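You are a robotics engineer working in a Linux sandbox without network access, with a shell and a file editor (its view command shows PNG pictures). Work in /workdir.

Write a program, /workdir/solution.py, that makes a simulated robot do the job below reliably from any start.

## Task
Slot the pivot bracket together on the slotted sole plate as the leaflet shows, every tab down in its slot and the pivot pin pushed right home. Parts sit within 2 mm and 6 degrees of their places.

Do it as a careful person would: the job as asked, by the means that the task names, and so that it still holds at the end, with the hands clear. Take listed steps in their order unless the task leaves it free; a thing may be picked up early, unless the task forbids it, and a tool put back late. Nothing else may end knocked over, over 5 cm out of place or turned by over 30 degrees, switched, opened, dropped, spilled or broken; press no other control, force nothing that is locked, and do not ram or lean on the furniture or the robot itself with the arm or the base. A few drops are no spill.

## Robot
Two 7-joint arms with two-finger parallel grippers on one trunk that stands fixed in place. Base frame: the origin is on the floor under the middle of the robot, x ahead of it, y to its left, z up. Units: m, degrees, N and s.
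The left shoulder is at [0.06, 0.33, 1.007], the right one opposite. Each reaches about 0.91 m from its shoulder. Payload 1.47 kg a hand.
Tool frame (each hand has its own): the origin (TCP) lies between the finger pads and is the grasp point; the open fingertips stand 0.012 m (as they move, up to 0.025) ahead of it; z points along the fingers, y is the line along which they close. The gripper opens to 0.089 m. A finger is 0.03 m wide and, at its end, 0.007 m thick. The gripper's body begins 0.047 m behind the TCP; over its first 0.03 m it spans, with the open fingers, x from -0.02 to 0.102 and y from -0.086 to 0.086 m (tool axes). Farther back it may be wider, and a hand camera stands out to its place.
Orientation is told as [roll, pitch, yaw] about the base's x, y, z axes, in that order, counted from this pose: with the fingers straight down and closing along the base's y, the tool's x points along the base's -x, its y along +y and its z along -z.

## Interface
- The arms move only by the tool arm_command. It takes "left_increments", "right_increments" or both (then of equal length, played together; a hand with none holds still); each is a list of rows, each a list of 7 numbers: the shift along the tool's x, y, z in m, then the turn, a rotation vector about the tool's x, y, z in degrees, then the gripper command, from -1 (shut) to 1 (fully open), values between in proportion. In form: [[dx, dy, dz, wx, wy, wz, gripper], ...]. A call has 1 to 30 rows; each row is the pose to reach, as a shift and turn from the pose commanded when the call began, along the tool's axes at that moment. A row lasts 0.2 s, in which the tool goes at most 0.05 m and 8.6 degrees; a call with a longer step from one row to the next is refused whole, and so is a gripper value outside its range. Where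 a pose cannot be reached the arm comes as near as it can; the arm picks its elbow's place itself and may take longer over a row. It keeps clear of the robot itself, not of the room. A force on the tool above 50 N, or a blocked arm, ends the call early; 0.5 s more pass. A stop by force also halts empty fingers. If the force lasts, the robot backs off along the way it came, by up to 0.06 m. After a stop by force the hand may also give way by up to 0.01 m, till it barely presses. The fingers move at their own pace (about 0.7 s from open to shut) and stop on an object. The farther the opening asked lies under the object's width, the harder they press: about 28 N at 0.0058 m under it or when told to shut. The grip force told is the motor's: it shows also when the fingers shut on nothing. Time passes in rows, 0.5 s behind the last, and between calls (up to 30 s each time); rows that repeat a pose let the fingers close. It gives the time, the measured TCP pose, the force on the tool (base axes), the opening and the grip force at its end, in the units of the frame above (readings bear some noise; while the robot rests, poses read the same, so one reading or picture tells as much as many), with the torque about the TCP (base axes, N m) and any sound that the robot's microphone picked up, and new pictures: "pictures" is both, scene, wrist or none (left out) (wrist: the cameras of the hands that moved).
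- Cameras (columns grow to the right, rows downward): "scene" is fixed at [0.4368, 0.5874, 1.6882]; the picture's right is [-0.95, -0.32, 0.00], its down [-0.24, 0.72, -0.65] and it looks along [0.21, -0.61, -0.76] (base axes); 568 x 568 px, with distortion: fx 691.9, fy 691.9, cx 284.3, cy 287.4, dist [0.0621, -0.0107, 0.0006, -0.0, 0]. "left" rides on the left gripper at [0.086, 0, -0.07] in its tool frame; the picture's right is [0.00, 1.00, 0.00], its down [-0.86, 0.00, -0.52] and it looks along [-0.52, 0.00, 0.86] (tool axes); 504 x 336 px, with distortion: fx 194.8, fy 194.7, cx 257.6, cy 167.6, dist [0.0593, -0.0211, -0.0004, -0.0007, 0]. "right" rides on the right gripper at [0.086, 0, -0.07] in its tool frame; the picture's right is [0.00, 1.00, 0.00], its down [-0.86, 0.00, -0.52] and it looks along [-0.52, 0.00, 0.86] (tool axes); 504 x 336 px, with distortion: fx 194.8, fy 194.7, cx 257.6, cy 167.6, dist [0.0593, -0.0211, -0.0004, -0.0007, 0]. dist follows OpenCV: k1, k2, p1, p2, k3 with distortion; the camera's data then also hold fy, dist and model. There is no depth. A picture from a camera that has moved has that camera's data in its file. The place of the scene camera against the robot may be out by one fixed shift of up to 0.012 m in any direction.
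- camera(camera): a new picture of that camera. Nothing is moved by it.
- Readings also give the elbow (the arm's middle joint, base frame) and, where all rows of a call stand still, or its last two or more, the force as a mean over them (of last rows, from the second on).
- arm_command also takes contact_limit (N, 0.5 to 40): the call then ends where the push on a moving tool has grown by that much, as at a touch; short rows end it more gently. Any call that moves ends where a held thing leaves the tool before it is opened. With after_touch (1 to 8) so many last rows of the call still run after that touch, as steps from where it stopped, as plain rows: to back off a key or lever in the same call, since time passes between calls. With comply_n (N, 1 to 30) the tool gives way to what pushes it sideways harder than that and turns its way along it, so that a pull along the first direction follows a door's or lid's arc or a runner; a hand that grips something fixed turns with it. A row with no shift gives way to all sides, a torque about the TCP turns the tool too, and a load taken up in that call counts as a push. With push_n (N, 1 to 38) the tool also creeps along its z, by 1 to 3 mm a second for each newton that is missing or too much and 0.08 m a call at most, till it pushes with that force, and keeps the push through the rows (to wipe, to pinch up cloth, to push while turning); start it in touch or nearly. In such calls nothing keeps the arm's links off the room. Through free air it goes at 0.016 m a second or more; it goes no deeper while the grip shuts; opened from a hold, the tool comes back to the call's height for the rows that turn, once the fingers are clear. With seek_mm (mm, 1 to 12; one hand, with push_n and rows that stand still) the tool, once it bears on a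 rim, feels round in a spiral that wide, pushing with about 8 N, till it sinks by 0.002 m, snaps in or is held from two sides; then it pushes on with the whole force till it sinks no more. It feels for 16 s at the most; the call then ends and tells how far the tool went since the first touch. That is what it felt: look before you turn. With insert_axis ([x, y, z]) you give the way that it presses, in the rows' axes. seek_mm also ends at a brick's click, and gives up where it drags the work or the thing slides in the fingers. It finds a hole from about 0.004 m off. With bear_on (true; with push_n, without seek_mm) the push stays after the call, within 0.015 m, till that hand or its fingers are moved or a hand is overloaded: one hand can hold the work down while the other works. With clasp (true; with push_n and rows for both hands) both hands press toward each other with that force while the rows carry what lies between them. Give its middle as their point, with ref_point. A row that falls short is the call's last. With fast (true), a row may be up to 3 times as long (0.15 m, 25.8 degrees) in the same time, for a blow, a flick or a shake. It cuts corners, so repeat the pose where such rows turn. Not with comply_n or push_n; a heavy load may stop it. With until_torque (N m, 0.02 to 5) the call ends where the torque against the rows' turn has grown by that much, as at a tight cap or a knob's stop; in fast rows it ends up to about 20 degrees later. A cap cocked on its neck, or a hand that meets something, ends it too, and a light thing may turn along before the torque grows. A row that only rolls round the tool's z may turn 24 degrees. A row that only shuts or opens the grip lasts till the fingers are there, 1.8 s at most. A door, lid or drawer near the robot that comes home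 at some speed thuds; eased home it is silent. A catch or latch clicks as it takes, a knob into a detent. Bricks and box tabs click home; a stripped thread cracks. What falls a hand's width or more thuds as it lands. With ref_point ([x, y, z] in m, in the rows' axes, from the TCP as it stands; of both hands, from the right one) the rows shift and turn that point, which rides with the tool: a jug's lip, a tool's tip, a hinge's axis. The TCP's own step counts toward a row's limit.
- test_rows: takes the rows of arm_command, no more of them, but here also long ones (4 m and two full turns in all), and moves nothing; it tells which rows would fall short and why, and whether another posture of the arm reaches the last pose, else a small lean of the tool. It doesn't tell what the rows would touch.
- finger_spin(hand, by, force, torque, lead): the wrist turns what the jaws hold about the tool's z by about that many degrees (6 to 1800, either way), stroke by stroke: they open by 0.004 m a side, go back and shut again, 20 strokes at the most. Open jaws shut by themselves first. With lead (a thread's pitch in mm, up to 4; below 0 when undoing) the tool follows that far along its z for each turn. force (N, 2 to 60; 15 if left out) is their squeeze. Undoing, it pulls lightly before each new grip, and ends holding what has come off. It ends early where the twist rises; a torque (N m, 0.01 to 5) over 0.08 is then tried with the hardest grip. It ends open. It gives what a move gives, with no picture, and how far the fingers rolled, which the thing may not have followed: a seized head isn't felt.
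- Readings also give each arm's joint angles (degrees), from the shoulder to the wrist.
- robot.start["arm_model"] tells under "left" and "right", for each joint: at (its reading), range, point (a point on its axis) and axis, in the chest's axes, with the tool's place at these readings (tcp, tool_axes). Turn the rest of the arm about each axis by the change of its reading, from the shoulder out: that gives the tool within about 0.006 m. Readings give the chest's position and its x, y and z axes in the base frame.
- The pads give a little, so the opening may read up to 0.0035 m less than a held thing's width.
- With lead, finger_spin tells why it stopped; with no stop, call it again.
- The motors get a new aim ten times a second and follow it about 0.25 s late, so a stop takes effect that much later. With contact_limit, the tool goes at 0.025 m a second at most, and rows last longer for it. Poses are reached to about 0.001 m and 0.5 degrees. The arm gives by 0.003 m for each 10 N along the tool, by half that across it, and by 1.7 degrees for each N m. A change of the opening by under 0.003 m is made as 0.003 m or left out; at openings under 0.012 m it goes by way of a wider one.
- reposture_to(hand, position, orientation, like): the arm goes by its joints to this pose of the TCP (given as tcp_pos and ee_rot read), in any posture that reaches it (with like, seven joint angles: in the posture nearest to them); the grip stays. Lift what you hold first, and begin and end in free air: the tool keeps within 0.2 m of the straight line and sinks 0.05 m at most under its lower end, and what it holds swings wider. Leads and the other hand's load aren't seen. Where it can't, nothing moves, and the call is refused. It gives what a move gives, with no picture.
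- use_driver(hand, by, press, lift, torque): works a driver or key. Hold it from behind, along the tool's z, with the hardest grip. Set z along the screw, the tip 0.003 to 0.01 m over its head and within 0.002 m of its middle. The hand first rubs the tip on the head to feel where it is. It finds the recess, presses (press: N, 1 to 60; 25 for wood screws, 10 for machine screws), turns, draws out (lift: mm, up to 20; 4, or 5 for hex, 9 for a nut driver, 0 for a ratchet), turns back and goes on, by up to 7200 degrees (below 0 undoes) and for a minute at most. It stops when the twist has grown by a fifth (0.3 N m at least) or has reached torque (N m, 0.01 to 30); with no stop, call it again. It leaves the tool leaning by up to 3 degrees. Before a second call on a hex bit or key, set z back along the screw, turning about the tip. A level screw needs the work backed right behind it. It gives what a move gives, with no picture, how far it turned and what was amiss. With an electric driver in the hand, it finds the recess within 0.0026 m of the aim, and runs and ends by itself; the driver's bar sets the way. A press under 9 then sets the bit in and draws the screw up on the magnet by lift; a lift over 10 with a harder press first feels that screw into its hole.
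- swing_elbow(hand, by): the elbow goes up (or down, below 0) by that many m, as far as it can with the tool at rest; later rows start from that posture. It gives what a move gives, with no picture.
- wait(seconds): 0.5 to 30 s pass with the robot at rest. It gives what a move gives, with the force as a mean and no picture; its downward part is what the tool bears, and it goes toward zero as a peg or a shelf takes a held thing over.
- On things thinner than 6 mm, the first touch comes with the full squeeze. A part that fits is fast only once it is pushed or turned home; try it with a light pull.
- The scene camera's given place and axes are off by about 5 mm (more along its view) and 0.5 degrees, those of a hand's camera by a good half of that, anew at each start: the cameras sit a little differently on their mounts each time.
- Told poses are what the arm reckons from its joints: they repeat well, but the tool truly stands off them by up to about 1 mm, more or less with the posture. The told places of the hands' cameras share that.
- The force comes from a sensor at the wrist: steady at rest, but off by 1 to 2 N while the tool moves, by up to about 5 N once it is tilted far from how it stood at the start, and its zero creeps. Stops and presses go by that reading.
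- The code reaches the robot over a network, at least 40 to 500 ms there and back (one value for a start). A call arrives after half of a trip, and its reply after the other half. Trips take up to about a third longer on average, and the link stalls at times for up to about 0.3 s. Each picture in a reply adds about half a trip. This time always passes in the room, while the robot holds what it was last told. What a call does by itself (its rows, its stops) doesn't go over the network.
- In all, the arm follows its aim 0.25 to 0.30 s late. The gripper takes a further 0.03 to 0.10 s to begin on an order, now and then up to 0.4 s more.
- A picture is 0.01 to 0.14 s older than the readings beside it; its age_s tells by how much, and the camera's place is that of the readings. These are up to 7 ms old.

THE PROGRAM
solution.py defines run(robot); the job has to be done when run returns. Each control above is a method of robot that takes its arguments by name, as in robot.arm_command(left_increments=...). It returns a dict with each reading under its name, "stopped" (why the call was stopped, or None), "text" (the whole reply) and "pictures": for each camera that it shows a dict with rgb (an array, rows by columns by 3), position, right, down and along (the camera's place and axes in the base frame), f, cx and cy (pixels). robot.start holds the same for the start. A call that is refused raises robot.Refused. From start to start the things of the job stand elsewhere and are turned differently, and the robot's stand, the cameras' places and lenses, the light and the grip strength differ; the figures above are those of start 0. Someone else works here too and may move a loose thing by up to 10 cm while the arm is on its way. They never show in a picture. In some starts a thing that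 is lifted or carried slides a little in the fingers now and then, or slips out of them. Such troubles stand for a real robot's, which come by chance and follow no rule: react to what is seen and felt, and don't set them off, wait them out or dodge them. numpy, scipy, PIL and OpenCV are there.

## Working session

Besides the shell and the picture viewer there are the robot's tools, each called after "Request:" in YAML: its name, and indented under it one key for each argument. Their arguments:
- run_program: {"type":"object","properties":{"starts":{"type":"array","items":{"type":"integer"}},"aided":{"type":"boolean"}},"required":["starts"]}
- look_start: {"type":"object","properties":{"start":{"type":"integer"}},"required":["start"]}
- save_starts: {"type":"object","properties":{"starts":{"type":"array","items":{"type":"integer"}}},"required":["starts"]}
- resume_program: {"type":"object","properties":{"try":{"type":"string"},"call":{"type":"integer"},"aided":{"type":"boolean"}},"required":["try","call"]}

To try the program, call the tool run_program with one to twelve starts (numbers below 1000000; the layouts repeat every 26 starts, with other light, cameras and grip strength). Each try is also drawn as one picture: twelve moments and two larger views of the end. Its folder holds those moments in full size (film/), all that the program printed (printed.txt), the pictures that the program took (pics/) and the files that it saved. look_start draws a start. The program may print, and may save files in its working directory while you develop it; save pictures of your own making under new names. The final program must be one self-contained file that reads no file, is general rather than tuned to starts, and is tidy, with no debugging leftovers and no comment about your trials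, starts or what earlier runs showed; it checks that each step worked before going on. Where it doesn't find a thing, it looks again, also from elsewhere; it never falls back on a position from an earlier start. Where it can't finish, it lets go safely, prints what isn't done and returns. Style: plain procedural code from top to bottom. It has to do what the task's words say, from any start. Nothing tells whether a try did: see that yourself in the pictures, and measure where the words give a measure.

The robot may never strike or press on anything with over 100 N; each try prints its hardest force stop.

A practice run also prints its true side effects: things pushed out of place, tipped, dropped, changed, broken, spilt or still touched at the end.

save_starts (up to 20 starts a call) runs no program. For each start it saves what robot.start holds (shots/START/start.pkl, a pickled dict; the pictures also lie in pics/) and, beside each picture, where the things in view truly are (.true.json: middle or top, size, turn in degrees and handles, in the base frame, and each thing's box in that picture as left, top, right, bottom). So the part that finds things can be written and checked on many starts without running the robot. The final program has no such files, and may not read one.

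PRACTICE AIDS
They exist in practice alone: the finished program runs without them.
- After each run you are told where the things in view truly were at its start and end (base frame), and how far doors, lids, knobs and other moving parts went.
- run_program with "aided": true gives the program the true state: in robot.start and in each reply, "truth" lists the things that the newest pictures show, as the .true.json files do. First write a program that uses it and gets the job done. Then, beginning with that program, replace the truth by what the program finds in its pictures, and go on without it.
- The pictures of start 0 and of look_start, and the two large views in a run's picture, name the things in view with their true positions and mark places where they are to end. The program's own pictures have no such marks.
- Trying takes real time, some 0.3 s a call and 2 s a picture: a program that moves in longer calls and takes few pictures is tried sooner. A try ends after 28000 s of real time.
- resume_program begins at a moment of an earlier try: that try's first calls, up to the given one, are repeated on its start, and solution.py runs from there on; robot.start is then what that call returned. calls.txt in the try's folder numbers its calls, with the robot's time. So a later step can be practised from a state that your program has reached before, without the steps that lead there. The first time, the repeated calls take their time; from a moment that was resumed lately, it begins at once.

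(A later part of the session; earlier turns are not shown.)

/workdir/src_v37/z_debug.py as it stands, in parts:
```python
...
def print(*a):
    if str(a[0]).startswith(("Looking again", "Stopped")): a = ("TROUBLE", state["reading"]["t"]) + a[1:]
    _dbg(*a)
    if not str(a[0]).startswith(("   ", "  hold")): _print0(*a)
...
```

```bash
cd /workdir && cat > q.py <<'E'
import glob,re,numpy as np
# jumps between successive feel rows
rows=[]
for f in sorted(glob.glob('runs/03[5-9]*/log.txt')+glob.glob('runs/04*/log.txt')):
    name=None; prev=None; seq=[]
    for line in open(f):
        if line.startswith('   == '): name=' '.join(line.split('[')[0].split()[1:-1]); prev=None
        m=re.match(r'\s+feel (\d+) \[(.*?)\] \[(.*?)\] \[(.*?)\]',line)
        if m:
            now=np.array(m[2].split(),float); F=np.array(m[3].split(),float); T=np.array(m[4].split(),float)
            if prev is not None and name and name!='boss':
                d=now-prev[0]
                if np.hypot(d[0],d[1])>1.25 or abs(T[2])>0.35: print(f[5:-8],name,prev[0],'->',now,F,T)
            prev=(now,F,T); rows.append(name)
        elif 'heard' in line and prev is not None: print('     THUD',f[5:-8])
        else: prev=None
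import collections; print(collections.Counter(rows))
E
python3 q.py | cut -c1-170
```

```text
035_start16 long rib [ 0.7 -0.6  8.3 -0.2 -0.5 -0.1] -> [-0.9  0.2  6.2  0.1  0.2 -0.1] [-0.1  0.1  0. ] [-0.02 -0.02  0.  ]
035_start16 cross rib [-0.7  0.  41.7 -0.2  0.2 -0.4] -> [ 0.5  0.5 38.9  0.  -0.3  0.1] [0.1 0.2 0.2] [-0.04  0.02 -0.01]
035_start16 cross rib [-0.2  0.4 28.2 -0.2  0.2  0.2] -> [ 0.1 -0.9 25.4 -0.2  0.2  0.1] [-0.1  0.2  0. ] [-0.05 -0.01 -0.01]
035_start16 deck [ 0.2 -1.  11.8 -0.4  0.  -0.1] -> [ 1.2  0.4  8.6  0.   0.1 -0.1] [-0.3 -0.1 -0.2] [ 0.02 -0.04 -0.01]
035_start16 deck [ 1.2  0.4  8.6  0.   0.1 -0.1] -> [-0.2  0.   5.1  0.1  0.2 -0.1] [-0.6 -0.3 -0.1] [ 0.05 -0.08 -0.  ]
035_start16 cheek [-0.6  0.7 50.  -0.1  0.2 -0.1] -> [ 0.9  0.3 50.  -0.1  0.2 -0.1] [-1.2 -0.5  4.3] [0.08 0.01 0.01]
035_start17 long rib [-0.5  0.8 10.6 -0.1  0.1 -0.3] -> [-0.  -0.7  7.5 -0.1  0.1 -0.3] [0.3 0.  0. ] [-0.02  0.06 -0.01]
035_start17 cross rib [ 0.1  1.1 46.5  0.2  0.1  0.4] -> [-0.9  0.1 43.7  0.2  0.1 -0.2] [-0.2 -0.3 -0.1] [ 0.06 -0.03 -0.  ]
035_start17 cross rib [-0.9  0.1 43.7  0.2  0.1 -0.2] -> [-0.1  1.3 41.2  0.1  0.1 -0.1] [ 0.  -0.2 -0.2] [ 0.04  0.01 -0.  ]
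035_start17 cross rib [-0.1  1.3 41.2  0.1  0.1 -0.1] -> [ 0.2 -0.6 38.9  0.  -0.1  0.1] [ 0.1  0.5 -0.4] [-0.08  0.03  0.01]
035_start17 cross rib [-0.3  0.  36.2  0.  -0.1  0.1] -> [ 1.2  0.4 33.8  0.  -0.1  0.1] [ 0.  -0.1  0.1] [ 0.03 -0.01  0.01]
035_start17 cheek [ 0.7  0.2 54.1 -0.2 -0.1  0.1] -> [-0.6  0.6 50.8  0.5  0.1  0.1] [-0.3 -0.2  0. ] [ 0.06 -0.05 -0.  ]
035_start17 pin [ 0.7 -0.3 61.8 -0.2  0.1 -0.2] -> [-0.6 -0.  58.7  0.3 -0.4  0.2] [ 0.8 -0.4 -0.3] [-0.04 -0.06 -0.01]
035_start17 pin [-0.6 -0.4 38.  -0.2 -0.2  0.3] -> [ 0.7  0.1 34.8 -0.2 -0.  -0.2] [-0.1  0.1 -0.1] [-0.01 -0.01 -0.01]
035_start20 long rib [-0.7 -0.6  8.2  0.1 -0.  -0.4] -> [0.7 0.5 5.  0.1 0.  0.1] [0.2 0.1 0.3] [-0.04  0.01 -0.01]
035_start20 cross rib [-0.3  0.4 25.5  0.3 -0.  -0.3] -> [ 1.2  0.5 22.3 -0.3 -0.2 -0.2] [0.6 0.7 0.3] [-0.1   0.1   0.01]
035_start20 cross rib [ 1.2  0.5 22.3 -0.3 -0.2 -0.2] -> [-0.2 -0.4 19.   0.3  0.1  0.3] [0.2 0.9 0.4] [-0.11  0.08  0.  ]
035_start20 cross rib [ 0.1 -0.5 36.9 -0.   0.5  0.2] -> [ 0.1  0.8 33.7  0.2 -0.1  0.2] [-0.1 -0.2  0.3] [ 0.02 -0.03  0.02]
035_start20 cross rib [ 0.1  0.8 33.7  0.2 -0.1  0.2] -> [ 0.4 -0.5 29.9 -0.2 -0.2 -0.4] [-0.  -0.1 -0.2] [ 0.02 -0.02  0.02]
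035_start20 cross rib [ 0.4 -0.5 29.9 -0.2 -0.2 -0.4] -> [-0.8 -0.1 26.1  0.3  0.   0.2] [ 0.   0.2 -0.1] [ 0.04 -0.01  0.03]
035_start20 pin [-0.7 -0.8 70.3  0.1 -0.1  0.3] -> [ 0.3  0.4 66.7  0.2  0.1 -0.4] [-0.3  0.3 -0.2] [-0.01 -0.03 -0.04]
035_start22 long rib [ 0.8  0.3 10.5 -0.  -0.3 -0.1] -> [-0.5 -0.2  7.4 -0.2  0.2 -0.1] [ 0.3 -0.3 -0.1] [0.05 0.06 0.01]
035_start22 cross rib [ 0.4 -0.5 36.7  0.1 -0.3 -0.2] -> [-0.6  0.4 33.9 -0.1  0.2  0.3] [-0.1 -0.4  0. ] [ 0.04 -0.04 -0.01]
035_start22 cross rib [ 0.5  0.7 39.   0.1  0.  -0.1] -> [-0.8  0.5 36.1  0.1  0.1 -0.1] [ 0.1  0.1 -0.3] [-0.02  0.01 -0.  ]
035_start22 cross rib [-0.8  0.5 36.1  0.1  0.1 -0.1] -> [ 0.4 -0.3 33.6  0.1  0.  -0.1] [ 0.4  0.3 -0.2] [-0.04  0.05  0.01]
035_start23 long rib [ 0.3 -0.1 11.1  0.2 -0.1  0.2] -> [-1.3 -0.1  8.  -0.2  0.3  0.2] [ 0.4  0.2 -0.5] [-0.02  0.07 -0.  ]
035_start24 cross rib [-0.9 -0.4 46.8 -0.1  0.1  0.5] -> [ 0.3  0.3 43.5 -0.2  0.1 -0.1] [ 0.1  0.1 -0.4] [-0.    0.01  0.02]
035_start24 cross rib [ 0.3  0.3 43.5 -0.2  0.1 -0.1] -> [-0.9 -0.3 40.6 -0.2  0.1  0. ] [ 0.3  0.3 -0.2] [-0.02  0.05  0.01]
035_start24 cross rib [-0.9 -0.3 40.6 -0.2  0.1  0. ] -> [ 0.2  0.3 37.7  0.3 -0.1 -0. ] [-0.   0.9  0.2] [-0.09  0.04 -0.  ]
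035_start24 cheek [ 0.3  0.2 57.8  0.   0.1 -0.1] -> [-0.9 -0.2 54.6  0.1  0.1 -0.1] [-0.3  0.  -0.2] [ 0.02 -0.05  0.  ]
035_start24 cheek [-0.9 -0.2 54.6  0.1  0.1 -0.1] -> [ 0.6  0.4 51.1  0.1  0.1 -0.1] [-0.3 -0.1 -0.3] [ 0.03 -0.05  0.01]
035_start24 cheek [ 1.2  0.2 56.8 -0.  -0.1 -0.1] -> [-0.6  0.3 54.5 -0.  -0.1 -0.1] [ 0.4 -0.   0.3] [-0.    0.08 -0.  ]
035_start24 pin [ 0.8  0.5 64.6 -0.1  0.2 -0. ] -> [-0.2 -0.3 61.2 -0.1  0.2 -0. ] [ 0.1 -0.1  0.5] [-0.01  0.09  0.04]
035_start25 long rib [-0.7 -0.7 10.5  0.3  0.3  0.1] -> [ 0.5 -0.2  8.  -0.1  0.   0.1] [ 0.1 -0.4  0.2] [0.06 0.02 0.02]
035_start25 cross rib [-0.6  0.5 47.1  0.  -0.2  0.1] -> [ 0.2 -0.6 44.9 -0.  -0.1 -0.4] [-0.1  0.3  0.2] [-0.05 -0.01 -0.01]
035_start25 cross rib [-0.3  0.3 24.6  0.  -0.1  0.1] -> [ 0.7 -0.7 21.9  0.  -0.1  0.1] [0.1 0.3 0.4] [-0.05  0.03 -0.01]
035_start25 cross rib [ 0.7 -0.7 21.9  0.  -0.1  0.1] -> [-0.3  0.2 19.3 -0.3  0.3  0.1] [0.1 0.1 0.2] [-0.03  0.01 -0.01]
035_start25 cheek [-0.6  0.7 57.4 -0.3  0.3  0.3] -> [ 1.  -0.1 54.5  0.  -0.2  0.2] [-0.2  0.1 -0.1] [-0.02 -0.03 -0.  ]
035_start25 cheek [ 1.  -0.1 54.5  0.  -0.2  0.2] -> [-0.5  0.1 51.6 -0.  -0.1 -0.3] [-0.1  0.2 -0.1] [-0.03 -0.03 -0.01]
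035_start25 cheek [ 0.9  0.1 37.9 -0.1  0.1 -0.3] -> [-0.3 -0.8 34.9  0.   0.1 -0.3] [0.4 0.2 0.3] [ 0.01 -0.08 -0.  ]
035_start25 cheek [-0.3 -0.8 34.9  0.   0.1 -0.3] -> [ 0.6  0.1 31.5 -0.1  0.1  0.3] [ 0.  -0.2 -0.2] [-0.   -0.04 -0.01]
035_start25 cheek [-0.5 -0.7 53.5 -0.2 -0.2 -0.2] -> [ 0.2  0.4 50.7 -0.4  0.2  0.3] [ 0.1  0.  -0.1] [ 0.01  0.02 -0.01]
035_start25 pin [ 0.1 -0.7 52.6 -0.   0.1  0.2] -> [-0.1  0.6 50.5 -0.  -0.3 -0.3] [-0.2 -0.1  0. ] [ 0.    0.01 -0.  ]
035_start25 pin [-0.1 -0.7 18.4 -0.   0.1 -0.1] -> [-0.5  0.7 16.  -0.   0.1 -0.1] [0.2 0.3 0.3] [-0.01  0.04 -0.06]
035_start28 long rib [ 0.  -0.9 11.  -0.1  0.1 -0.2] -> [-0.   0.4  7.1 -0.   0.1  0.4] [ 0.   0.2 -0.1] [-0.02  0.02  0.01]
035_start28 cross rib [-0.   0.1 41.2 -0.1  0.1 -0.2] -> [-1.3  0.3 38.4 -0.1  0.1 -0.2] [ 0.1 -0.1  0.1] [0.02 0.02 0.  ]
035_start28 cross rib [-1.3  0.3 38.4 -0.1  0.1 -0.2] -> [ 0.  -0.2 35.3  0.3 -0.4  0.3] [ 0.1 -0.1  0. ] [0.02 0.03 0.  ]
035_start28 cheek [-0.7 -0.5 54.1 -0.1  0.  -0.1] -> [ 0.7  0.8 50.5 -0.1  0.  -0. ] [-0.2  0.2 -0.2] [-0.05 -0.05 -0.  ]
035_start28 cheek [ 0.7  0.8 50.5 -0.1  0.  -0. ] -> [-0.4 -0.3 47.   0.5 -0.1 -0.1] [-0.1  0.4 -0.3] [-0.07 -0.03 -0.01]
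035_start45 long rib [ 1.2  0.6 11.1  0.1 -0.2 -0.2] -> [-0.1  0.3  8.2 -0.1  0.2  0.4] [-0.2 -0.3 -0.3] [ 0.04 -0.03 -0.01]
035_start45 cross rib [ 1.1  0.1 46.9 -0.  -0.5 -0.2] -> [-0.4 -0.2 43.2  0.3  0.2 -0.1] [-0.4 -0.1 -0.1] [ 0.03 -0.08  0.  ]
035_start45 cross rib [-0.6 -0.2 34.5 -0.1 -0.1 -0.1] -> [ 0.6  0.4 31.3 -0.1 -0.1 -0.1] [-0.1 -0.3 -0.1] [ 0.05 -0.    0.  ]
035_start45 cross rib [ 0.6  0.4 31.3 -0.1 -0.1 -0.1] -> [-0.7 -0.3 27.4 -0.1 -0.1  0.4] [-0.  -0.3 -0.3] [ 0.04 -0.01  0.  ]
035_start45 cross rib [-0.7 -0.3 27.4 -0.1 -0.1  0.4] -> [ 0.8  0.1 24.1 -0.1 -0.1 -0.1] [ 0.2 -0.2 -0.3] [ 0.03  0.02 -0.01]
035_start45 cheek [ 0.6 -0.2 53.6 -0.2 -0.2 -0.2] -> [-0.6  0.5 50.6  0.3  0.   0.3] [-0.2 -0.1  0.2] [ 0.02 -0.02  0.  ]
035_start45 cheek [-0.6  0.5 50.6  0.3  0.   0.3] -> [ 0.6  1.  50.1  0.3  0.   0.3] [-0.5 -0.1  3.7] [0.01 0.01 0.  ]
035_start45 cheek [ 0.2  0.8 50.4  1.   0.1  0.4] -> [-0.8  2.3 50.3  1.   0.   0.4] [ 0.7 -0.8  3.7] [-0.04 -0.15 -0.03]
035_start45 cheek [-0.8  2.5 50.5  0.4  0.1  0.9] -> [ 0.1  1.1 50.5 -0.   0.1  0.9] [-0.8  0.4  2.7] [ 0.02  0.   -0.  ]
035_start8 long rib [-0.3 -0.1 12.2  0.3  0.   0.1] -> [ 0.8 -0.9  9.2  0.3  0.   0.1] [-0.2  0.1 -0.1] [-0.01 -0.03 -0.01]
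035_start8 long rib [ 0.8 -0.9  9.2  0.3  0.   0.1] -> [-0.4 -0.4  5.5 -0.4  0.1  0.2] [ 0.2 -0.3  0.2] [0.06 0.05 0.01]
035_start8 cross rib [ 0.2  0.7 29.9  0.4  0.3 -0.6] -> [-0.6 -0.7 26.9 -0.1 -0.1 -0.1] [-0.3 -0.3 -0.1] [ 0.07 -0.07  0.  ]
035_start8 cross rib [-0.6 -0.7 26.9 -0.1 -0.1 -0.1] -> [ 0.6  0.4 24.4 -0.  -0.1 -0.1] [-0.3 -0.2  0.1] [ 0.04 -0.06  0.  ]
035_start8 cross rib [ 1.1 -0.6 46.9  0.1  0.2  0. ] -> [-0.6 -0.1 43.7  0.1  0.2  0. ] [0.3 0.8 0.1] [-0.14  0.06 -0.01]
035_start8 cross rib [-0.1  0.5 32.  -0.3 -0.1  0.1] -> [ 1.  -0.3 30.  -0.1 -0.3 -0.2] [ 0.4  0.4 -0.2] [-0.11  0.02 -0.  ]
035_start8 cross rib [ 1.  -0.3 30.  -0.1 -0.3 -0.2] -> [-0.1  0.9 27.1  0.5 -0.1  0.1] [ 0.3  0.5 -0.5] [-0.08  0.04 -0.01]
035_start8 cheek [-0.4 -0.7 53.3  0.3  0.2 -0.1] -> [ 0.1  0.6 50.3 -0.1 -0.2 -0.1] [0.6 0.4 0.2] [-0.05  0.12  0.01]
035_start8 cheek [-4.6  0.4 50.   0.7 -0.4  0.5] -> [-2.5  0.6 49.5  0.3 -0.  -0.1] [0.7 0.9 4.2] [-0.01  0.19 -0.01]
035_start8 cheek [-0.9  0.9 33.5  0.2  0.3 -0.1] -> [-1.9  0.1 30.4 -0.2 -0.2 -0.1] [ 1.2  0.2 -0.4] [-0.01  0.05  0.  ]
035_start8 cheek [ 0.4 -1.1 53.9  0.1 -0.3 -0.4] -> [-0.   0.5 50.6  0.1  0.4  0.1] [-0.  -0.4  0.2] [0.08 0.   0.  ]
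036_start104 cross rib [ 0.   1.1 54.8  0.3  0.3 -0.1] -> [-0.7 -0.3 51.1 -0.1 -0.   0.4] [-0.1 -0.2  0. ] [ 0.04 -0.02  0.01]
036_start104 cross rib [-0.  -0.8 49.9 -0.1  0.1  0.2] -> [-0.1  0.6 47.9 -0.1  0.1  0.2] [-0.2 -0.   0.1] [ 0.   -0.02  0.01]
036_start104 cross rib [ 0.4 -0.3 44.7  0.2 -0.2 -0.4] -> [-0.4  0.7 42.2  0.2 -0.2  0.1] [ 0.  -0.2  0.3] [0.03 0.04 0.01]
036_start104 cross rib [ 0.4 -1.1 18.9 -0.1  0.3  0.1] -> [-0.6  0.4 16.   0.3 -0.1  0.2] [-0.1 -0.1  0.2] [0.   0.01 0.01]
036_start104 cross rib [-0.6  0.5 12.3  0.2  0.   0.1] -> [ 0.7 -0.1  8.7 -0.5  0.1 -0.4] [-0.1 -0.1  0.1] [0.01 0.07 0.  ]
036_start105 long rib [-0.4 -0.7 19.1  0.   0.2 -0.2] -> [ 0.5  0.7 17.1  0.   0.1 -0.2] [0.1 0.3 0.2] [-0.04  0.03 -0.  ]
036_start105 long rib [ 0.5  0.7 17.1  0.   0.1 -0.2] -> [-0.2 -0.5 14.5 -0.2 -0.6  0.2] [ 0.1 -0.  -0.2] [-0.01  0.    0.  ]
036_start105 cross rib [ 0.8 -0.  52.1 -0.1 -0.   0. ] -> [-0.6  0.5 48.8  0.4  0.2  0. ] [0.3 0.3 0. ] [-0.03  0.07  0.01]
036_start105 cross rib [-0.3  0.3 45.3 -0.1 -0.1  0. ] -> [ 1.  -0.1 41.5 -0.1 -0.1  0. ] [-0.2  0.2  0.1] [-0.01 -0.05  0.01]
036_start105 cross rib [ 0.7  0.1 41.8  0.2 -0.1  0.3] -> [-0.4 -0.9 38.7 -0.3 -0.3 -0.2] [-0.1 -0.1  0. ] [ 0.01 -0.04  0.02]
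036_start105 cross rib [-0.4 -0.9 38.7 -0.3 -0.3 -0.2] -> [ 0.1  1.1 35.4 -0.1  0.4 -0.1] [-0.1  0.   0. ] [-0.01 -0.01  0.02]
036_start105 cross rib [ 0.1  1.1 35.4 -0.1  0.4 -0.1] -> [-0.1 -0.3 32.   0.2 -0.1 -0.2] [ 0.1 -0.2  0. ] [ 0.03 -0.03  0.03]
036_start105 deck [-0.4  0.6 16.7  0.3  0.3  0.2] -> [ 0.2 -0.8 13.9 -0.2  0.   0.2] [ 0.2 -0.  -0.2] [0.   0.02 0.01]
036_start105 deck [ 0.2 -0.8 13.9 -0.2  0.   0.2] -> [-0.3  0.6 10.8 -0.1  0.  -0.3] [ 0.1  0.2 -0.4] [-0.02  0.01  0.02]
036_start105 pin [-0.7 -0.9 73.7 -0.5  0.2 -0. ] -> [ 1.2 -1.3 71.6  0.1  0.1  0. ] [ 0.4 -0.7 -0.4] [ 0.01 -0.06  0.09]
036_start105 pin [ 1.2 -1.3 71.6  0.1  0.1  0. ] -> [ 0.2  0.2 69.4 -0.1 -0.   0. ] [ 0.3 -0.3 -0.1] [-0.   -0.03  0.04]
036_start107 long rib [-0.3  0.3 10.4 -0.1  0.1  0.2] -> [ 0.5 -0.9  7.3 -0.1  0.1 -0.3] [-0.   0.2  0. ] [-0.04 -0.01 -0.  ]
036_start107 long rib [ 0.5 -0.9  7.3 -0.1  0.1 -0.3] -> [-0.1  0.2  3.9  0.1 -0.3 -0.3] [-0.   0.4  0.1] [-0.03 -0.04  0.02]
036_start107 cross rib [ 0.8  0.3 55.2 -0.2 -0.   0.3] -> [-1.   1.  51.5  0.3  0.3  0.3] [ 0.1 -0.1 -0.1] [ 0.03  0.01 -0.01]
036_start107 cross rib [-1.   1.  51.5  0.3  0.3  0.3] -> [ 0.4 -0.5 48.1 -0.2  0.  -0.2] [-0.2 -0.2 -0.3] [ 0.04 -0.04 -0.  ]
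036_start107 cross rib [ 0.5  0.  34.3 -0.1  0.1 -0.2] -> [-0.6  0.6 30.6 -0.1  0.2 -0.3] [-0.4 -0.8 -0.1] [ 0.03 -0.04 -0.02]
036_start107 cross rib [-0.4 -0.6 49.1 -0.2  0.2  0.3] -> [ 0.1  0.6 45.9  0.2  0.4 -0.3] [-0.2 -0.2 -0.3] [ 0.06 -0.02  0.01]
036_start107 cross rib [ 0.1 -0.3 35.  -0.2  0.2 -0.3] -> [-0.1  1.2 31.5  0.1 -0.2  0.3] [-0.3 -0.1 -0.3] [ 0.02  0.04 -0.01]
036_start107 cross rib [-0.1  1.2 31.5  0.1 -0.2  0.3] -> [ 0.6 -0.1 28.2  0.1 -0.2 -0.2] [ 0.1 -0.1 -0.2] [0.08 0.06 0.01]
036_start107 cross rib [ 0.6 -0.1 28.2  0.1 -0.2 -0.2] -> [-0.8 -0.8 24.9 -0.2  0.3 -0.2] [ 0.  -0.2  0.1] [0.05 0.03 0.  ]
036_start107 cross rib [-0.8 -0.8 24.9 -0.2  0.3 -0.2] -> [ 0.4  0.1 21.9  0.  -0.   0.2] [0.6 0.3 0.3] [-0.02  0.1  -0.  ]
036_start107 deck [-1.  -0.  19.4  0.1 -0.  -0. ] -> [ 0.3  0.7 17.   0.1  0.   0.1] [-0.3 -0.3  0.2] [ 0.04 -0.04  0.01]
036_start107 deck [ 0.3  0.7 17.   0.1  0.   0.1] -> [-0.6 -1.2 14.6  0.1 -0.  -0. ] [-0.2 -0.1  0.2] [ 0.02 -0.02 -0.  ]
036_start107 deck [-0.6 -1.2 14.6  0.1 -0.  -0. ] -> [ 0.1  0.7 12.6  0.1  0.   0.1] [-0.2 -0.2  0.2] [ 0.06 -0.02 -0.01]
036_start107 cheek [-0.7  0.3 58.6 -0.3 -0.   0.1] -> [ 0.7 -0.8 56.1 -0.3 -0.1 -0.4] [ 0.  -0.6  0.3] [ 0.11  0.04 -0.02]
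036_start107 cheek [ 0.7 -0.8 56.1 -0.3 -0.1 -0.4] -> [-0.   1.1 52.9  0.2  0.1  0.1] [-0.1 -0.3  0.1] [ 0.05 -0.   -0.01]
036_start107 cheek [-0.   1.1 52.9  0.2  0.1  0.1] -> [-0.2 -1.  49.5  0.2  0.1  0.1] [-0.1 -0.4  0. ] [ 0.08 -0.    0.  ]
036_start107 pin [-0.2  0.4 71.   0.2  0.1  0.2] -> [ 0.7 -0.5 67.  -0.4 -0.2 -0.3] [-0.1  0.4  0.4] [-0.01  0.05 -0.03]
036_start107 pin [ 0.7 -0.5 67.  -0.4 -0.2 -0.3] -> [-0.6  0.5 63.5  0.1 -0.1  0.2] [0.  0.1 0.4] [-0.01  0.06 -0.06]
036_start108 long rib [ 0.4 -0.2  5.5  0.3  0.1  0.1] -> [-0.9 -0.9  1.1 -0.3  0.2 -0.2] [-0.1 -1.1 -1. ] [-0.02 -0.01  0.06]
036_start108 cross rib [ 0.4 -0.5 45.2  0.3 -0.1  0. ] -> [-0.9 -0.  41.8 -0.1  0.1  0.1] [ 0.   0.  -0.1] [-0.    0.03 -0.01]
036_start108 cross rib [-0.9 -0.  41.8 -0.1  0.1  0.1] -> [ 0.5 -0.4 38.6 -0.1 -0.   0.1] [-0.1 -0.3 -0.1] [ 0.05 -0.    0.  ]
036_start108 cross rib [ 0.5 -0.4 38.6 -0.1 -0.   0.1] -> [-0.3  1.  34.7 -0.1  0.1 -0.5] [-0.3 -0.6 -0.2] [ 0.12 -0.04  0.  ]
036_start108 cross rib [ 0.3  0.8 42.   0.  -0.1  0.2] -> [-0.4 -0.6 39.2  0.1  0.4 -0.4] [-0.   0.1  0.1] [-0.03 -0.    0.01]
036_start108 cross rib [ 0.5 -0.2 26.1 -0.1 -0.   0.2] -> [-0.8  0.5 23.6  0.4 -0.2 -0.4] [ 0.3 -0.2  0.2] [-0.    0.05  0.  ]
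036_start108 pin [-0.1  0.8 19.4 -0.2  0.1  0.2] -> [-0.  -0.5 17.1 -0.   0.1  0.2] [-0.2  1.1  0.3] [ 0.03  0.02 -0.05]
036_start109 long rib [ 0.6 -0.4 18.5  0.   0.  -0.1] -> [-1.1  0.  15.9  0.   0.  -0. ] [-0.1  0.4 -0.2] [-0.08 -0.03  0.01]
036_start109 long rib [-1.1  0.  15.9  0.   0.  -0. ] -> [ 0.4 -0.1 13.9  0.   0.  -0. ] [-0.5  0.2  0. ] [-0.06 -0.09 -0.  ]
036_start109 long rib [-0.2  0.5  6.9  0.   0.  -0. ] -> [-1.1 -0.4  4.4  0.   0.  -0. ] [-0.3  0.1 -0.3] [-0.03 -0.07 -0.  ]
036_start109 long rib [-1.1 -0.4  4.4  0.   0.  -0. ] -> [ 0.4  0.1  3.4  0.   0.  -0. ] [-1.5 -1.3  2.5] [-0.   -0.18  0.01]
036_start109 cross rib [-0.8 -0.1 51.9  0.  -0.   0.3] -> [ 0.8  0.4 49.2  0.  -0.1  0.3] [ 0.3 -0.5  0. ] [ 0.08  0.05 -0.01]
036_start109 cross rib [-0.5  0.1 43.9  0.1 -0.  -0.2] -> [ 1.5 -0.3 42.8  0.1 -0.2  0.3] [-0.   0.3  2.3] [ 0.03 -0.04 -0.01]
036_start109 cross rib [-3.9  0.7 26.7 -0.1 -0.2  0.5] -> [-2.7  1.2 26.8  0.3 -0.4  0.4] [-1.  -1.6  5.7] [ 0.06 -0.16 -0.04]
036_start109 cross rib [-3.1 -0.6 26.1 -0.2 -0.  -0. ] -> [-3.6  0.6 25.9  0.1 -0.1  0.4] [ 1.  -1.5  3.6] [ 0.08 -0.1  -0.03]
036_start109 cross rib [-3.7  1.1 24.7  0.2 -0.2  0.6] -> [-2.   1.5 25.1  0.3 -0.  -0. ] [-1.1 -1.7  6.7] [ 0.02 -0.24 -0.04]
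036_start109 cross rib [-3.5  0.8 24.7 -0.   0.2  0.8] -> [-1.7  0.  24.3  0.2 -0.1  0.3] [-1.3 -0.1  4.2] [ 0.13 -0.15 -0.03]
036_start109 cross rib [-1.7  0.  24.3  0.2 -0.1  0.3] -> [-3.1 -0.1 24.   0.3 -0.2  0.7] [-0.9  0.7  1.4] [ 0.05 -0.19 -0.02]
036_start109 cross rib [-3.2  0.4 23.7 -0.1 -0.   0.6] -> [-1.4  0.9 23.7  0.2 -0.5  0.1] [-1.1 -1.3  5.7] [-0.01 -0.26 -0.03]
< truncated lines 123-178 >
....8 58.5 -0.  -0.1 -0.2] -> [-0.1  1.  55.1  0.  -0.1  0.3] [-0.1  0.   0.1] [-0.   -0.02 -0.  ]
036_start115 cheek [-0.1  1.  55.1  0.  -0.1  0.3] -> [ 0.3 -0.8 52.2 -0.   0.4  0.3] [0.3 0.  0.3] [-0.02  0.07  0.  ]
036_start115 pin [ 0.7 -0.4 71.9 -0.2 -0.2  0.2] -> [-0.5  0.2 69.  -0.2  0.1 -0.4] [ 0.1  0.2 -0.3] [-0.02 -0.03 -0.04]
036_start115 pin [ 0.  -0.9 52.4  0.3 -0.2  0. ] -> [ 0.5  0.3 50.1 -0.1  0.2 -0.1] [ 0.1  0.  -0.1] [-0.01 -0.01 -0.01]
037_start116 cross rib [ 0.3 -0.6 52.7 -0.   0.1  0.1] -> [-0.4  0.5 49.8 -0.   0.1  0.1] [ 0.3 -0.1  0.2] [ 0.01  0.06 -0.  ]
037_start116 cross rib [-0.4  0.5 49.8 -0.   0.1  0.1] -> [ 0.3 -0.6 47.6 -0.   0.1  0.1] [0.2 0.3 0.5] [-0.06  0.04 -0.01]
037_start116 cross rib [ 0.3 -0.6 47.6 -0.   0.1  0.1] -> [-1.   0.2 44.1 -0.3 -0.1  0.1] [0.5 0.4 0.2] [-0.06  0.1  -0.01]
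037_start116 cross rib [-1.   0.2 44.1 -0.3 -0.1  0.1] -> [ 1.2  0.  41.9  0.4 -0.2 -0.5] [0.4 0.2 0.6] [-0.06  0.07 -0.  ]
037_start116 cross rib [ 1.2  0.  41.9  0.4 -0.2 -0.5] -> [-0.4  0.  39.  -0.   0.1  0.1] [0.4 0.  0.2] [-0.02  0.08 -0.  ]
037_start116 cross rib [-0.4  0.2 46.3  0.   0.2 -0.2] -> [ 0.7 -0.4 42.9 -0.3 -0.2  0.4] [0.6 0.1 0.1] [-0.01  0.11 -0.  ]
037_start116 cross rib [ 0.7 -0.4 42.9 -0.3 -0.2  0.4] -> [-0.4  0.4 39.2  0.   0.2 -0.2] [ 0.1 -0.5  0.4] [0.09 0.02 0.01]
037_start116 cross rib [-0.4  0.4 39.2  0.   0.2 -0.2] -> [ 0.9 -0.2 36.5  0.   0.1 -0.2] [0.4 0.2 0.2] [-0.05  0.05 -0.01]
037_start116 cross rib [ 0.9 -0.2 36.5  0.   0.1 -0.2] -> [-0.4  0.3 33.3  0.   0.2 -0.2] [ 0.4 -0.2 -0.3] [0.   0.07 0.  ]
037_start117 long rib [ 0.2 -0.4  8.5 -0.1 -0.1 -0.1] -> [ 1.1  0.8  5.4  0.2  0.2 -0.1] [ 0.2 -0.5  0.2] [ 0.06  0.03 -0.  ]
037_start118 long rib [-0.3 -0.8 20.7 -0.4  0.2  0.1] -> [-0.4  0.9 18.   0.2 -0.2  0.1] [-0.5 -0.   0.2] [ 0.  -0.1 -0. ]
037_start118 long rib [ 0.3 -0.5  4.8 -0.1 -0.1  0.1] -> [-0.4  0.7  3.5  0.1  0.2 -0. ] [ 1.2 -1.9  3. ] [-0.1   0.18  0.1 ]
037_start118 cross rib [ 0.2 -1.4 55.  -0.1 -0.3  0.1] -> [-0.2  0.1 52.1 -0.2  0.2  0.1] [-0.3 -0.3 -0.1] [ 0.04 -0.05  0.01]
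037_start118 cross rib [ 0.7 -0.3 32.1  0.2 -0.1  0. ] -> [-0.7  0.1 28.6 -0.3  0.   0.4] [ 0.2 -0.5  0. ] [ 0.03  0.04 -0.  ]
037_start118 deck [-0.2  0.7  8.2 -0.2  0.  -0.3] -> [ 0.1 -0.6  4.9 -0.2 -0.   0.2] [ 0.2  0.3 -0.1] [-0.05  0.01 -0.02]
037_start118 deck [ 0.1 -0.6  4.9 -0.2 -0.   0.2] -> [-0.2  0.8  1.4  0.3  0.1  0.2] [ 0.9 -0.2 -0.1] [ 0.01  0.04 -0.02]
037_start118 cheek [ 0.2  0.5 64.4 -0.   0.2  0.1] -> [-1.1 -0.2 61.1  0.1 -0.1 -0.3] [0.3 0.4 0.8] [-0.08  0.06 -0.03]
037_start118 cheek [-1.1 -0.2 61.1  0.1 -0.1 -0.3] -> [ 0.7 -0.  57.4 -0.   0.3  0.1] [0.4 0.2 0.2] [-0.06  0.06 -0.03]
037_start119 long rib [ 0.5 -0.1 12.5 -0.   0.1  0.4] -> [-1.  -0.2  8.8  0.1  0.1 -0. ] [0.  0.2 0.2] [-0.06  0.02 -0.03]
037_start119 long rib [-1.  -0.2  8.8  0.1  0.1 -0. ] -> [ 0.7 -0.3  6.  -0.3 -0.3 -0.1] [-0.2  0.   0.3] [-0.02 -0.02 -0.01]
037_start122 long rib [ 0.8 -0.3 20.9 -0.3  0.  -0.3] -> [-0.5 -0.1 17.  -0.4  0.1 -0.3] [ 0.  -0.3 -0.5] [ 0.05  0.02 -0.  ]
037_start122 long rib [-0.5 -0.1 17.  -0.4  0.1 -0.3] -> [ 0.6 -0.9 13.4  0.3  0.   0.1] [-0.2 -0.7 -0.2] [ 0.12 -0.03  0.01]
037_start122 long rib [ 0.6 -0.9 13.4  0.3  0.   0.1] -> [-0.2  0.6 10.1  0.3 -0.1  0.2] [-0.5 -0.4 -0.4] [ 0.08 -0.07  0.01]
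037_start122 long rib [ 0.3  0.3  5.1 -0.3  0.  -0.3] -> [-1.7  0.7  1.9  0.1  0.2  0.2] [ 4.6  5.6 -2.2] [ 0.27 -0.12  0.17]
     THUD 037_start122
037_start122 long rib [-1.7  0.7  1.9  0.1  0.2  0.2] -> [-0.8  1.7  0.1 -0.   0.8  0.1] [-1.4  0.7  3.1] [0.08 0.21 0.09]
     THUD 037_start122
037_start125 long rib [ 0.1  0.9 14.9  0.2 -0.4 -0. ] -> [-0.3 -0.7 12.3 -0.3  0.1 -0. ] [0.4 0.1 0.1] [-0.02  0.06 -0.02]
037_start125 long rib [ 0.4 -0.2 22.5 -0.   0.1 -0. ] -> [-0.6  0.6 19.8 -0.   0.1 -0. ] [-0.2  0.1  0.1] [ 0.   -0.04  0.  ]
037_start125 long rib [-0.6  0.6 19.8 -0.   0.1 -0. ] -> [ 0.6 -0.1 16.6 -0.   0.1 -0. ] [-0.2  0.1  0.2] [-0.01 -0.02  0.  ]
037_start125 long rib [ 0.1 -0.3 13.4 -0.   0.1 -0. ] -> [-1.   0.5 11.5  0.3 -0.4 -0. ] [-0.2  0.1  0.5] [ 0.01 -0.01 -0.01]
037_start125 long rib [-1.   0.5 11.5  0.3 -0.4 -0. ] -> [ 0.2 -0.7  8.9  0.2  0.  -0. ] [-0.1  0.1 -0. ] [-0.01 -0.02 -0.01]
037_start125 long rib [ 0.3  0.4  4.2 -0.4 -0.1 -0. ] -> [-0.3 -0.7  1.3 -0.  -0.1 -0. ] [-0.1  0.1 -0. ] [-0.01 -0.01 -0.  ]
037_start125 long rib [ 0.2  0.4 17.8 -0.1 -0.2 -0. ] -> [ 0.7 -0.8 15.7 -0.1 -0.2 -0. ] [ 0.2 -0.1 -0.1] [ 0.01  0.02 -0.  ]
037_start125 long rib [ 0.7 -0.8 15.7 -0.1 -0.2 -0. ] -> [ 0.   0.4 12.8  0.1  0.4 -0. ] [ 0.1 -0.2  0.1] [ 0.03  0.02 -0.01]
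037_start125 long rib [ 0.6 -0.4  2.2 -0.  -0.2 -0. ] -> [-0.6  0.2  0.8 -0.   0.  -0. ] [0.1 0.1 0.2] [ 0.    0.01 -0.  ]
037_start125 long rib [-0.4 -0.1  0.2 -0.   0.  -0. ] -> [ 1.1  0.6 -0.1 -0.   0.  -0.1] [ 0.1 -0.1  0.8] [ 0.03 -0.02 -0.02]
037_start125 long rib [-1.   0.6 26.9 -0.   0.1  0.1] -> [ 0.2 -0.2 23.1 -0.   0.1  0.1] [ 0.2  0.1 -0.1] [-0.02  0.02 -0.02]
037_start125 long rib [ 0.1  0.2 16.4 -0.1  0.  -0.1] -> [-0.9 -0.6 12.9 -0.1  0.  -0.1] [-0.   0.1 -0.5] [-0.02  0.   -0.01]
037_start125 long rib [-0.9 -0.6 12.9 -0.1  0.  -0.1] -> [ 1.   0.1  9.7  0.   0.  -0.1] [-0.2 -0.1 -0.1] [ 0.01 -0.02  0.01]
037_start125 long rib [ 1.   0.1  9.7  0.   0.  -0.1] -> [-0.4 -0.1  6.8 -0.1  0.  -0.1] [-0.  -0.  -0.4] [-0.01 -0.    0.  ]
037_start130 long rib [ 0.3  0.6 13.8  0.1 -0.1  0.3] -> [ 0.2 -1.  10.7 -0.2  0.3 -0.3] [ 0.3  0.1 -0.2] [-0.04  0.06 -0.01]
037_start130 cross rib [-0.4  1.3 52.1  0.2  0.  -0.1] -> [ 0.6  0.1 49.4  0.3 -0.1 -0.1] [ 0.  -0.1 -0.1] [ 0.03  0.01 -0.  ]
037_start130 cross rib [ 0.6  0.1 49.4  0.3 -0.1 -0.1] -> [-0.5 -0.7 47.3  0.   0.3  0.4] [ 0.1 -0.1  0. ] [ 0.04  0.04 -0.  ]
037_start130 cross rib [ 0.5 -0.5 41.7 -0.5 -0.2 -0. ] -> [-0.4  0.4 39.1  0.  -0.1 -0. ] [ 0.2 -0.2  0. ] [ 0.04  0.05 -0.01]
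037_start130 cross rib [ 0.1  0.4 33.5  0.  -0.1 -0. ] -> [-0.1 -1.  31.1  0.   0.  -0. ] [ 0.  -0.2 -0.1] [0.03 0.08 0.  ]
037_start130 cross rib [-0.1 -1.  31.1  0.   0.  -0. ] -> [-0.6  0.5 28.3  0.  -0.1 -0.1] [-0.1 -0.  -0.2] [ 0.01  0.01 -0.  ]
037_start131 long rib [ 1.1  0.8 19.5 -0.3 -0.2 -0.3] -> [ 0.7 -0.5 17.8  0.2  0.   0.1] [-0.1  0.2 -0.3] [-0.05 -0.    0.01]
037_start131 long rib [ 0.  -0.5 10.7 -0.3 -0.2  0.2] -> [-0.8  1.1  8.9  0.2  0.1 -0.4] [-0.1  0.2 -0.1] [-0.06 -0.01 -0.  ]
037_start131 long rib [-0.8  1.1  8.9  0.2  0.1 -0.4] -> [ 0.3 -0.7  6.5 -0.3 -0.1  0.2] [-0.1  0.1 -0.2] [-0.02 -0.   -0.  ]
037_start131 long rib [ 0.  -0.7  4.3  0.1  0.2  0.1] -> [ 1.   0.4  3.9  0.  -0.   0. ] [ 0.4 -1.5  1.8] [-0.06 -0.01 -0.01]
037_start131 long rib [-0.   0.6  7.6  0.1  0.2  0.2] -> [-0.1 -0.7  4.5 -0.1 -0.4 -0.4] [-0.2  0.5 -0.4] [ 0.01 -0.05 -0.03]
037_start131 cross rib [ 0.3 -0.7 15.  -0.2 -0.2 -0.3] -> [-0.8  0.1 12.8 -0.3 -0.2  0.1] [ 1.1 -1.9  1.6] [ 0.12 -0.01  0.02]
038_start125 cross rib [-0.7  0.2 12.3  0.4  0.3  0.2] -> [ 0.6  0.1  9.6  0.  -0.3  0.2] [-0.2 -0.3  0.1] [-0.    0.01  0.  ]
038_start125 pin [-0.6  0.8 69.7  0.3 -0.3  0.1] -> [ 0.2 -0.2 67.  -0.2  0.1 -0. ] [ 0.  -0.   0.1] [0.   0.01 0.01]
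039_start116 cheek [-0.6 -0.1 52.1 -0.1  0.2  0.2] -> [ 1.3  0.3 49.1  0.3 -0.2 -0.4] [-0.2  0.  -0.2] [ 0.   -0.05  0.  ]
039_start116 cheek [ 1.3  0.3 49.1  0.3 -0.2 -0.4] -> [-0.2 -0.4 46.7 -0.1  0.1  0.2] [ 0.4 -0.2 -0.1] [ 0.04  0.05 -0.01]
039_start116 cheek [ 0.8  0.7 64.4  0.2 -0.1  0.3] -> [-0.2 -0.1 61.9  0.2 -0.   0.3] [ 0.3 -0.  -0.6] [0.   0.07 0.  ]
039_start116 cheek [-0.1 -0.2 48.6  0.2 -0.1  0.3] -> [ 0.5  0.9 46.   0.2 -0.1  0.3] [ 0.6 -0.1 -0.3] [ 0.04  0.1  -0.01]
039_start116 cheek [ 0.5  0.9 46.   0.2 -0.1  0.3] -> [-0.4 -0.6 43.5 -0.3  0.2 -0.2] [-0.2 -0.1 -0.4] [ 0.01 -0.04 -0.  ]
039_start116 cheek [-2.  -0.5 33.1  1.5  0.1  0.7] -> [-1.8  1.6 33.2  1.1 -0.3  1.2] [-0.4  0.2  1.6] [ 0.04 -0.06 -0.02]
039_start116 cheek [-2.5 -0.3 32.9  1.  -0.1  2. ] -> [-1.6  0.7 32.7  0.9 -0.   2.1] [-0.6 -0.8  2.4] [ 0.04 -0.01 -0.01]
039_start116 cheek [ 1.4 -0.2 65.1  0.2  0.1 -0. ] -> [-0.4 -0.5 62.6 -0.1  0.2 -0. ] [-0.5 -0.6 -0.2] [ 0.12 -0.13 -0.02]
039_start116 cheek [-0.6 -0.  44.4 -0.2  0.1 -0.1] -> [ 1.   0.4 40.7  0.2 -0.2 -0. ] [-0.  -0.3  0.1] [ 0.07 -0.06 -0.  ]
039_start116 cheek [-4.4 -0.2 28.5  0.7  3.4  0.4] -> [-5.9  0.1 28.7  0.6  2.9  0.9] [1.3 0.7 3.8] [-0.05 -0.03  0.02]
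039_start116 cheek [-5.6  0.3 28.8 -0.3  0.   0.4] -> [-4.8 -0.7 28.9 -0.6 -0.1  0.4] [-0.8  0.4  3.6] [-0.05  0.06  0.  ]
039_start116 cheek [-4.5 -0.1 28.9  0.7  0.  -1. ] -> [-6.1 -0.  28.7  0.8  0.  -1.1] [ 1.2 -0.5  3.9] [ 0.05  0.02 -0.01]
039_start116 cheek [ 0.8  0.7 31.2 -0.   0.1 -0.4] -> [-0.4  0.  27.9 -0.1 -0.   0.1] [-0.4 -0.3 -0.8] [ 0.18 -0.02 -0.07]
039_start116 cheek [-1.  -0.5 24.7 -0.1  0.1  0.1] -> [ 0.2 -0.9 21.2 -0.1  0.1  0.1] [-0.3 -0.3  0.2] [ 0.03 -0.07 -0.05]
039_start116 cheek [ 0.2 -0.9 21.2 -0.1  0.1  0.1] -> [-0.   0.6 18.   0.2 -0.3 -0.3] [-0.4 -0.5 -0.4] [ 0.16 -0.04 -0.07]
039_start116 cheek [ 0.3 -1.5 37.4 -0.3  0.  -0. ] -> [ 0.5  0.3 34.2 -0.3  0.1 -0. ] [-0.   0.5  0.1] [-0.07 -0.02  0.  ]
039_start116 cheek [-0.  -0.6 29.2  0.1 -0.2 -0.1] -> [-0.1  1.2 26.9  0.1 -0.2 -0. ] [ 0.  -0.   0.3] [0.01 0.01 0.  ]
039_start116 cheek [-0.1  1.2 26.9  0.1 -0.2 -0. ] -> [ 0.  -0.5 23.5 -0.2  0.1 -0.1] [0.2 0.4 0.5] [-0.05  0.02  0.01]
039_start116 cheek [-0.3 -0.7 16.8  0.2 -0.2 -0.1] -> [-0.9  0.9 12.8  0.2 -0.2 -0.1] [0.1 0.2 0.3] [-0.03  0.04 -0.  ]
039_start116 cheek [-0.4 -0.5  5.9 -0.1  0.  -0. ] -> [ 0.5  0.6  2.5 -0.1  0.1 -0. ] [0.3 0.4 0.7] [-0.05  0.06  0.  ]
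040_start116 cheek [ 0.8 -0.  61.9  0.1 -0.4 -0.2] -> [-0.4  0.4 59.  -0.   0.1  0.2] [-0.1 -0.  -0.7] [ 0.03 -0.06 -0.  ]
041_start132 long rib [ 0.3 -0.9 13.2 -0.3  0.3  0.3] -> [-0.5  0.1  9.7 -0.  -0.1 -0.2] [-0.5  0.3 -0.4] [-0.03 -0.09  0.  ]
041_start132 cross rib [ 0.5  0.2 37.8 -0.  -0.1 -0.2] -> [-0.5 -0.6 33.8 -0.  -0.  -0.2] [-0.  -0.2  0.1] [ 0.03 -0.    0.  ]
041_start132 cross rib [-0.5 -0.6 33.8 -0.  -0.  -0.2] -> [ 0.5  0.2 30.7  0.1 -0.1 -0.2] [0.  0.  0.3] [ 0.    0.   -0.01]
041_start132 cheek [-0.6  0.8 59.   0.3  0.   0.1] -> [-0.1 -0.6 56.4 -0.3  0.2  0.1] [-0.2 -0.4  0.3] [ 0.06 -0.06  0.  ]
041_start132 pin [-0.2 -0.7 54.   0.1 -0.   0.2] -> [ 0.2  0.6 51.4  0.1 -0.   0.2] [-0.6 -0.2 -0.3] [-0.02 -0.05 -0.01]
041_start133 long rib [-0.5  0.1  7.1  0.2 -0.  -0.1] -> [-1.6 -0.9  3.8  0.   0.2 -0.1] [-0.2  1.2  0. ] [ 0.06 -0.08 -0.  ]
041_start133 cross rib [-0.2 -0.7 55.3 -0.  -0.1 -0.1] -> [ 0.9  0.  52.3 -0.  -0.1 -0.1] [ 0.1 -0.3  0.4] [ 0.04  0.   -0.  ]
041_start133 cross rib [ 0.4  0.3 40.9 -0.2  0.4 -0.1] -> [-0.7 -0.7 38.1 -0.  -0.1 -0.1] [-0.8 -0.  -0.2] [ 0.03 -0.14 -0.  ]
041_start133 cross rib [-0.7 -0.7 38.1 -0.  -0.1 -0.1] -> [ 0.2  0.2 35.4 -0.  -0.1 -0.1] [-0.4  0.4 -0.3] [-0.07 -0.06 -0.  ]
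041_start136 long rib [ 1.  -0.4 17.9 -0.2 -0.3 -0.5] -> [-0.7 -0.  14.1 -0.3 -0.2 -0.4] [ 0.1 -0.1  0.2] [0.01 0.02 0.  ]
041_start136 cross rib [ 0.3  0.5 24.1  0.  -0.1  0. ] -> [-0.2 -0.7 21.   0.  -0.1  0. ] [ 0.3 -0.4  0.1] [0.07 0.06 0.  ]
041_start136 cross rib [-0.2 -0.7 21.   0.  -0.1  0. ] -> [ 0.   0.6 18.4  0.  -0.1  0. ] [ 0.1 -0.8 -0.3] [0.12 0.03 0.  ]
041_start136 cheek [-0.3 -0.3 62.1 -0.1  0.2 -0.3] -> [ 0.3  0.9 59.7 -0.1  0.1 -0.2] [ 0.2 -0.2 -0.2] [ 0.04  0.04 -0.01]
041_start136 cheek [ 0.3  0.9 59.7 -0.1  0.1 -0.2] -> [ 0.2 -0.5 57.4 -0.3 -0.3  0.2] [ 0.2 -0.1 -0.2] [ 0.02  0.04 -0.01]
041_start136 cheek [ 0.2 -0.5 57.4 -0.3 -0.3  0.2] -> [-0.6  0.6 54.4  0.1  0.   0. ] [ 0.1  0.3 -0.3] [-0.03  0.03 -0.01]
041_start136 cheek [-0.6  0.6 54.4  0.1  0.   0. ] -> [ 0.8 -0.4 52.5  0.  -0.1  0. ] [ 0.3  0.  -0.3] [ 0.02  0.07 -0.02]
041_start142 long rib [ 1.1 -0.3 13.9 -0.5 -0.   0. ] -> [-0.4 -0.4 10.6 -0.   0.   0.1] [-0.  -0.2 -0.3] [ 0.03 -0.02  0.02]
041_start142 cross rib [ 0.2 -0.6 40.8  0.  -0.3  0.2] -> [-0.3  0.7 36.5  0.   0.3 -0.3] [-0.3 -0.1 -0.2] [ 0.01 -0.01  0.01]
041_start142 cross rib [ 0.3 -1.1 52.5 -0.2 -0.1  0.4] -> [ 0.3  0.2 48.9 -0.1 -0.  -0.1] [-0.1 -0.  -0.1] [ 0.01 -0.01  0.  ]
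041_start142 pin [ 0.  -0.4 18.7  0.  -0.1  0. ] -> [ 0.6  0.7 15.8  0.   0.3 -0. ] [-0.4 -0.6 -0. ] [-0.02  0.01  0.  ]
041_start143 long rib [-0.1  0.1  4.7 -0.4 -0.2 -0. ] -> [ 1.1 -1.1  1.8 -0.2  0.4 -0.3] [ 1.  -0.1  0.1] [-0.01  0.18 -0.7 ]
     THUD 041_start143
041_start143 long rib [ 1.1 -1.1  1.8 -0.2  0.4 -0.3] -> [ 0.5  0.   0.3  0.1  0.1 -0.5] [2.8 0.5 1.5] [-0.03  0.14  0.08]
041_start144 long rib [ 0.4  0.  17.4  0.  -0.3  0.3] -> [-0.7 -0.8 14.  -0.1  0.1 -0. ] [0.1 0.2 0. ] [-0.02  0.03 -0.01]
041_start144 cross rib [-0.3  0.9 49.1  0.3 -0.  -0.3] -> [ 0.8  0.3 46.3  0.3  0.1  0.2] [0.  0.  0.1] [-0.01 -0.01  0.  ]
041_start144 pin [ 0.2  0.5 70.9 -0.   0.3  0.2] -> [-0.3 -0.9 67.7 -0.1  0.4  0.1] [ 0.1  0.3 -0.4] [-0.01 -0.04 -0.05]
041_start144 pin [-0.3 -0.9 67.7 -0.1  0.4  0.1] -> [ 0.6  0.8 64.1 -0.1 -0.4 -0.2] [0.1 0.3 0.2] [-0.02  0.02 -0.04]
041_start148 long rib [ 0.5  0.8 16.3  0.2 -0.2  0.2] -> [ 0.1 -0.4 12.5 -0.   0.3  0.2] [-0.2 -0.1 -0.5] [ 0.01 -0.06  0.  ]
041_start148 cross rib [ 0.9 -0.1 47.6 -0.1  0.2  0.1] -> [-0.4  0.1 45.4 -0.   0.3  0.1] [ 0.2 -0.2  0.1] [ 0.03  0.03 -0.01]
041_start148 cross rib [ 0.6 -0.5 21.8  0.1 -0.2  0.1] -> [-0.3  0.5 19.5 -0.   0.4  0.1] [ 0.2 -0.4  0.1] [ 0.07  0.02 -0.  ]
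041_start148 cross rib [ 0.6 -0.1 43.6  0.2 -0.3  0. ] -> [-0.   1.  39.7 -0.   0.1  0.1] [ 0.7  0.4 -0.1] [-0.09  0.06 -0.01]
041_start148 deck [-0.6  0.5 11.4  0.2 -0.  -0.2] -> [ 0.7 -0.1  8.2 -0.3 -0.1  0.3] [ 0.   0.  -0.1] [0.01 0.   0.01]
041_start148 deck [ 0.7 -0.1  8.2 -0.3 -0.1  0.3] -> [-0.7 -0.8  4.5 -0.3 -0.1  0.3] [-0.1  0.1 -0.2] [-0.01 -0.01  0.  ]
041_start148 deck [-0.7 -0.8  4.5 -0.3 -0.1  0.3] -> [ 0.3  0.6  1.4  0.2 -0.  -0.2] [ 0.1 -0.1 -0.4] [0.   0.   0.02]
041_start149 cross rib [ 0.8 -0.7 56.  -0.  -0.2 -0.2] -> [-0.1  0.5 53.2 -0.  -0.2 -0.2] [0.2 0.1 0. ] [-0.02  0.04 -0.01]
041_start149 cross rib [-0.1 -1.  54.1 -0.2 -0.1 -0.2] -> [ 0.7  0.1 52.2 -0.1 -0.1  0.3] [-0.1  0.3  0.4] [-0.06  0.01 -0.02]
041_start151 cross rib [ 0.7 -1.2 55.4  0.1 -0.3  0. ] -> [ 0.2  0.6 53.6  0.2 -0.3  0. ] [ 0.2 -0.1  0. ] [0.03 0.03 0.  ]
041_start151 deck [-0.3  0.9  6.2  0.2  0.1  0. ] -> [ 0.4 -0.6  3.   0.1  0.   0. ] [ 1.2  0.4 -0.4] [-0.01 -0.03  0.03]
041_start151 cheek [-0.2 -1.1 54.  -0.2  0.1  0.1] -> [-0.4  0.2 51.5  0.3  0.1  0.1] [ 0.3 -0.2  0.2] [0.03 0.05 0.  ]
041_start151 cheek [-0.4  0.5 47.2 -0.1 -0.   0.1] -> [ 0.2 -0.6 44.5 -0.   0.1  0. ] [-1.2 -0.1  0. ] [ 0.05  0.04 -0.01]
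041_start151 pin [-0.2  0.5 33.9  0.3  0.3  0.2] -> [-0.4 -1.1 31.  -0.1 -0.3 -0. ] [-0.   0.1 -0.3] [-0.   -0.04  0.03]
041_start151 pin [-0.4 -1.1 31.  -0.1 -0.3 -0. ] -> [ 0.2 -0.  27.8 -0.1 -0.3 -0. ] [ 0.  -0.3 -0.1] [-0.   -0.04  0.07]
Counter({'cross rib': 1978, 'boss': 1716, 'cheek': 1589, 'pin': 822, 'long rib': 794, 'deck': 274})
```

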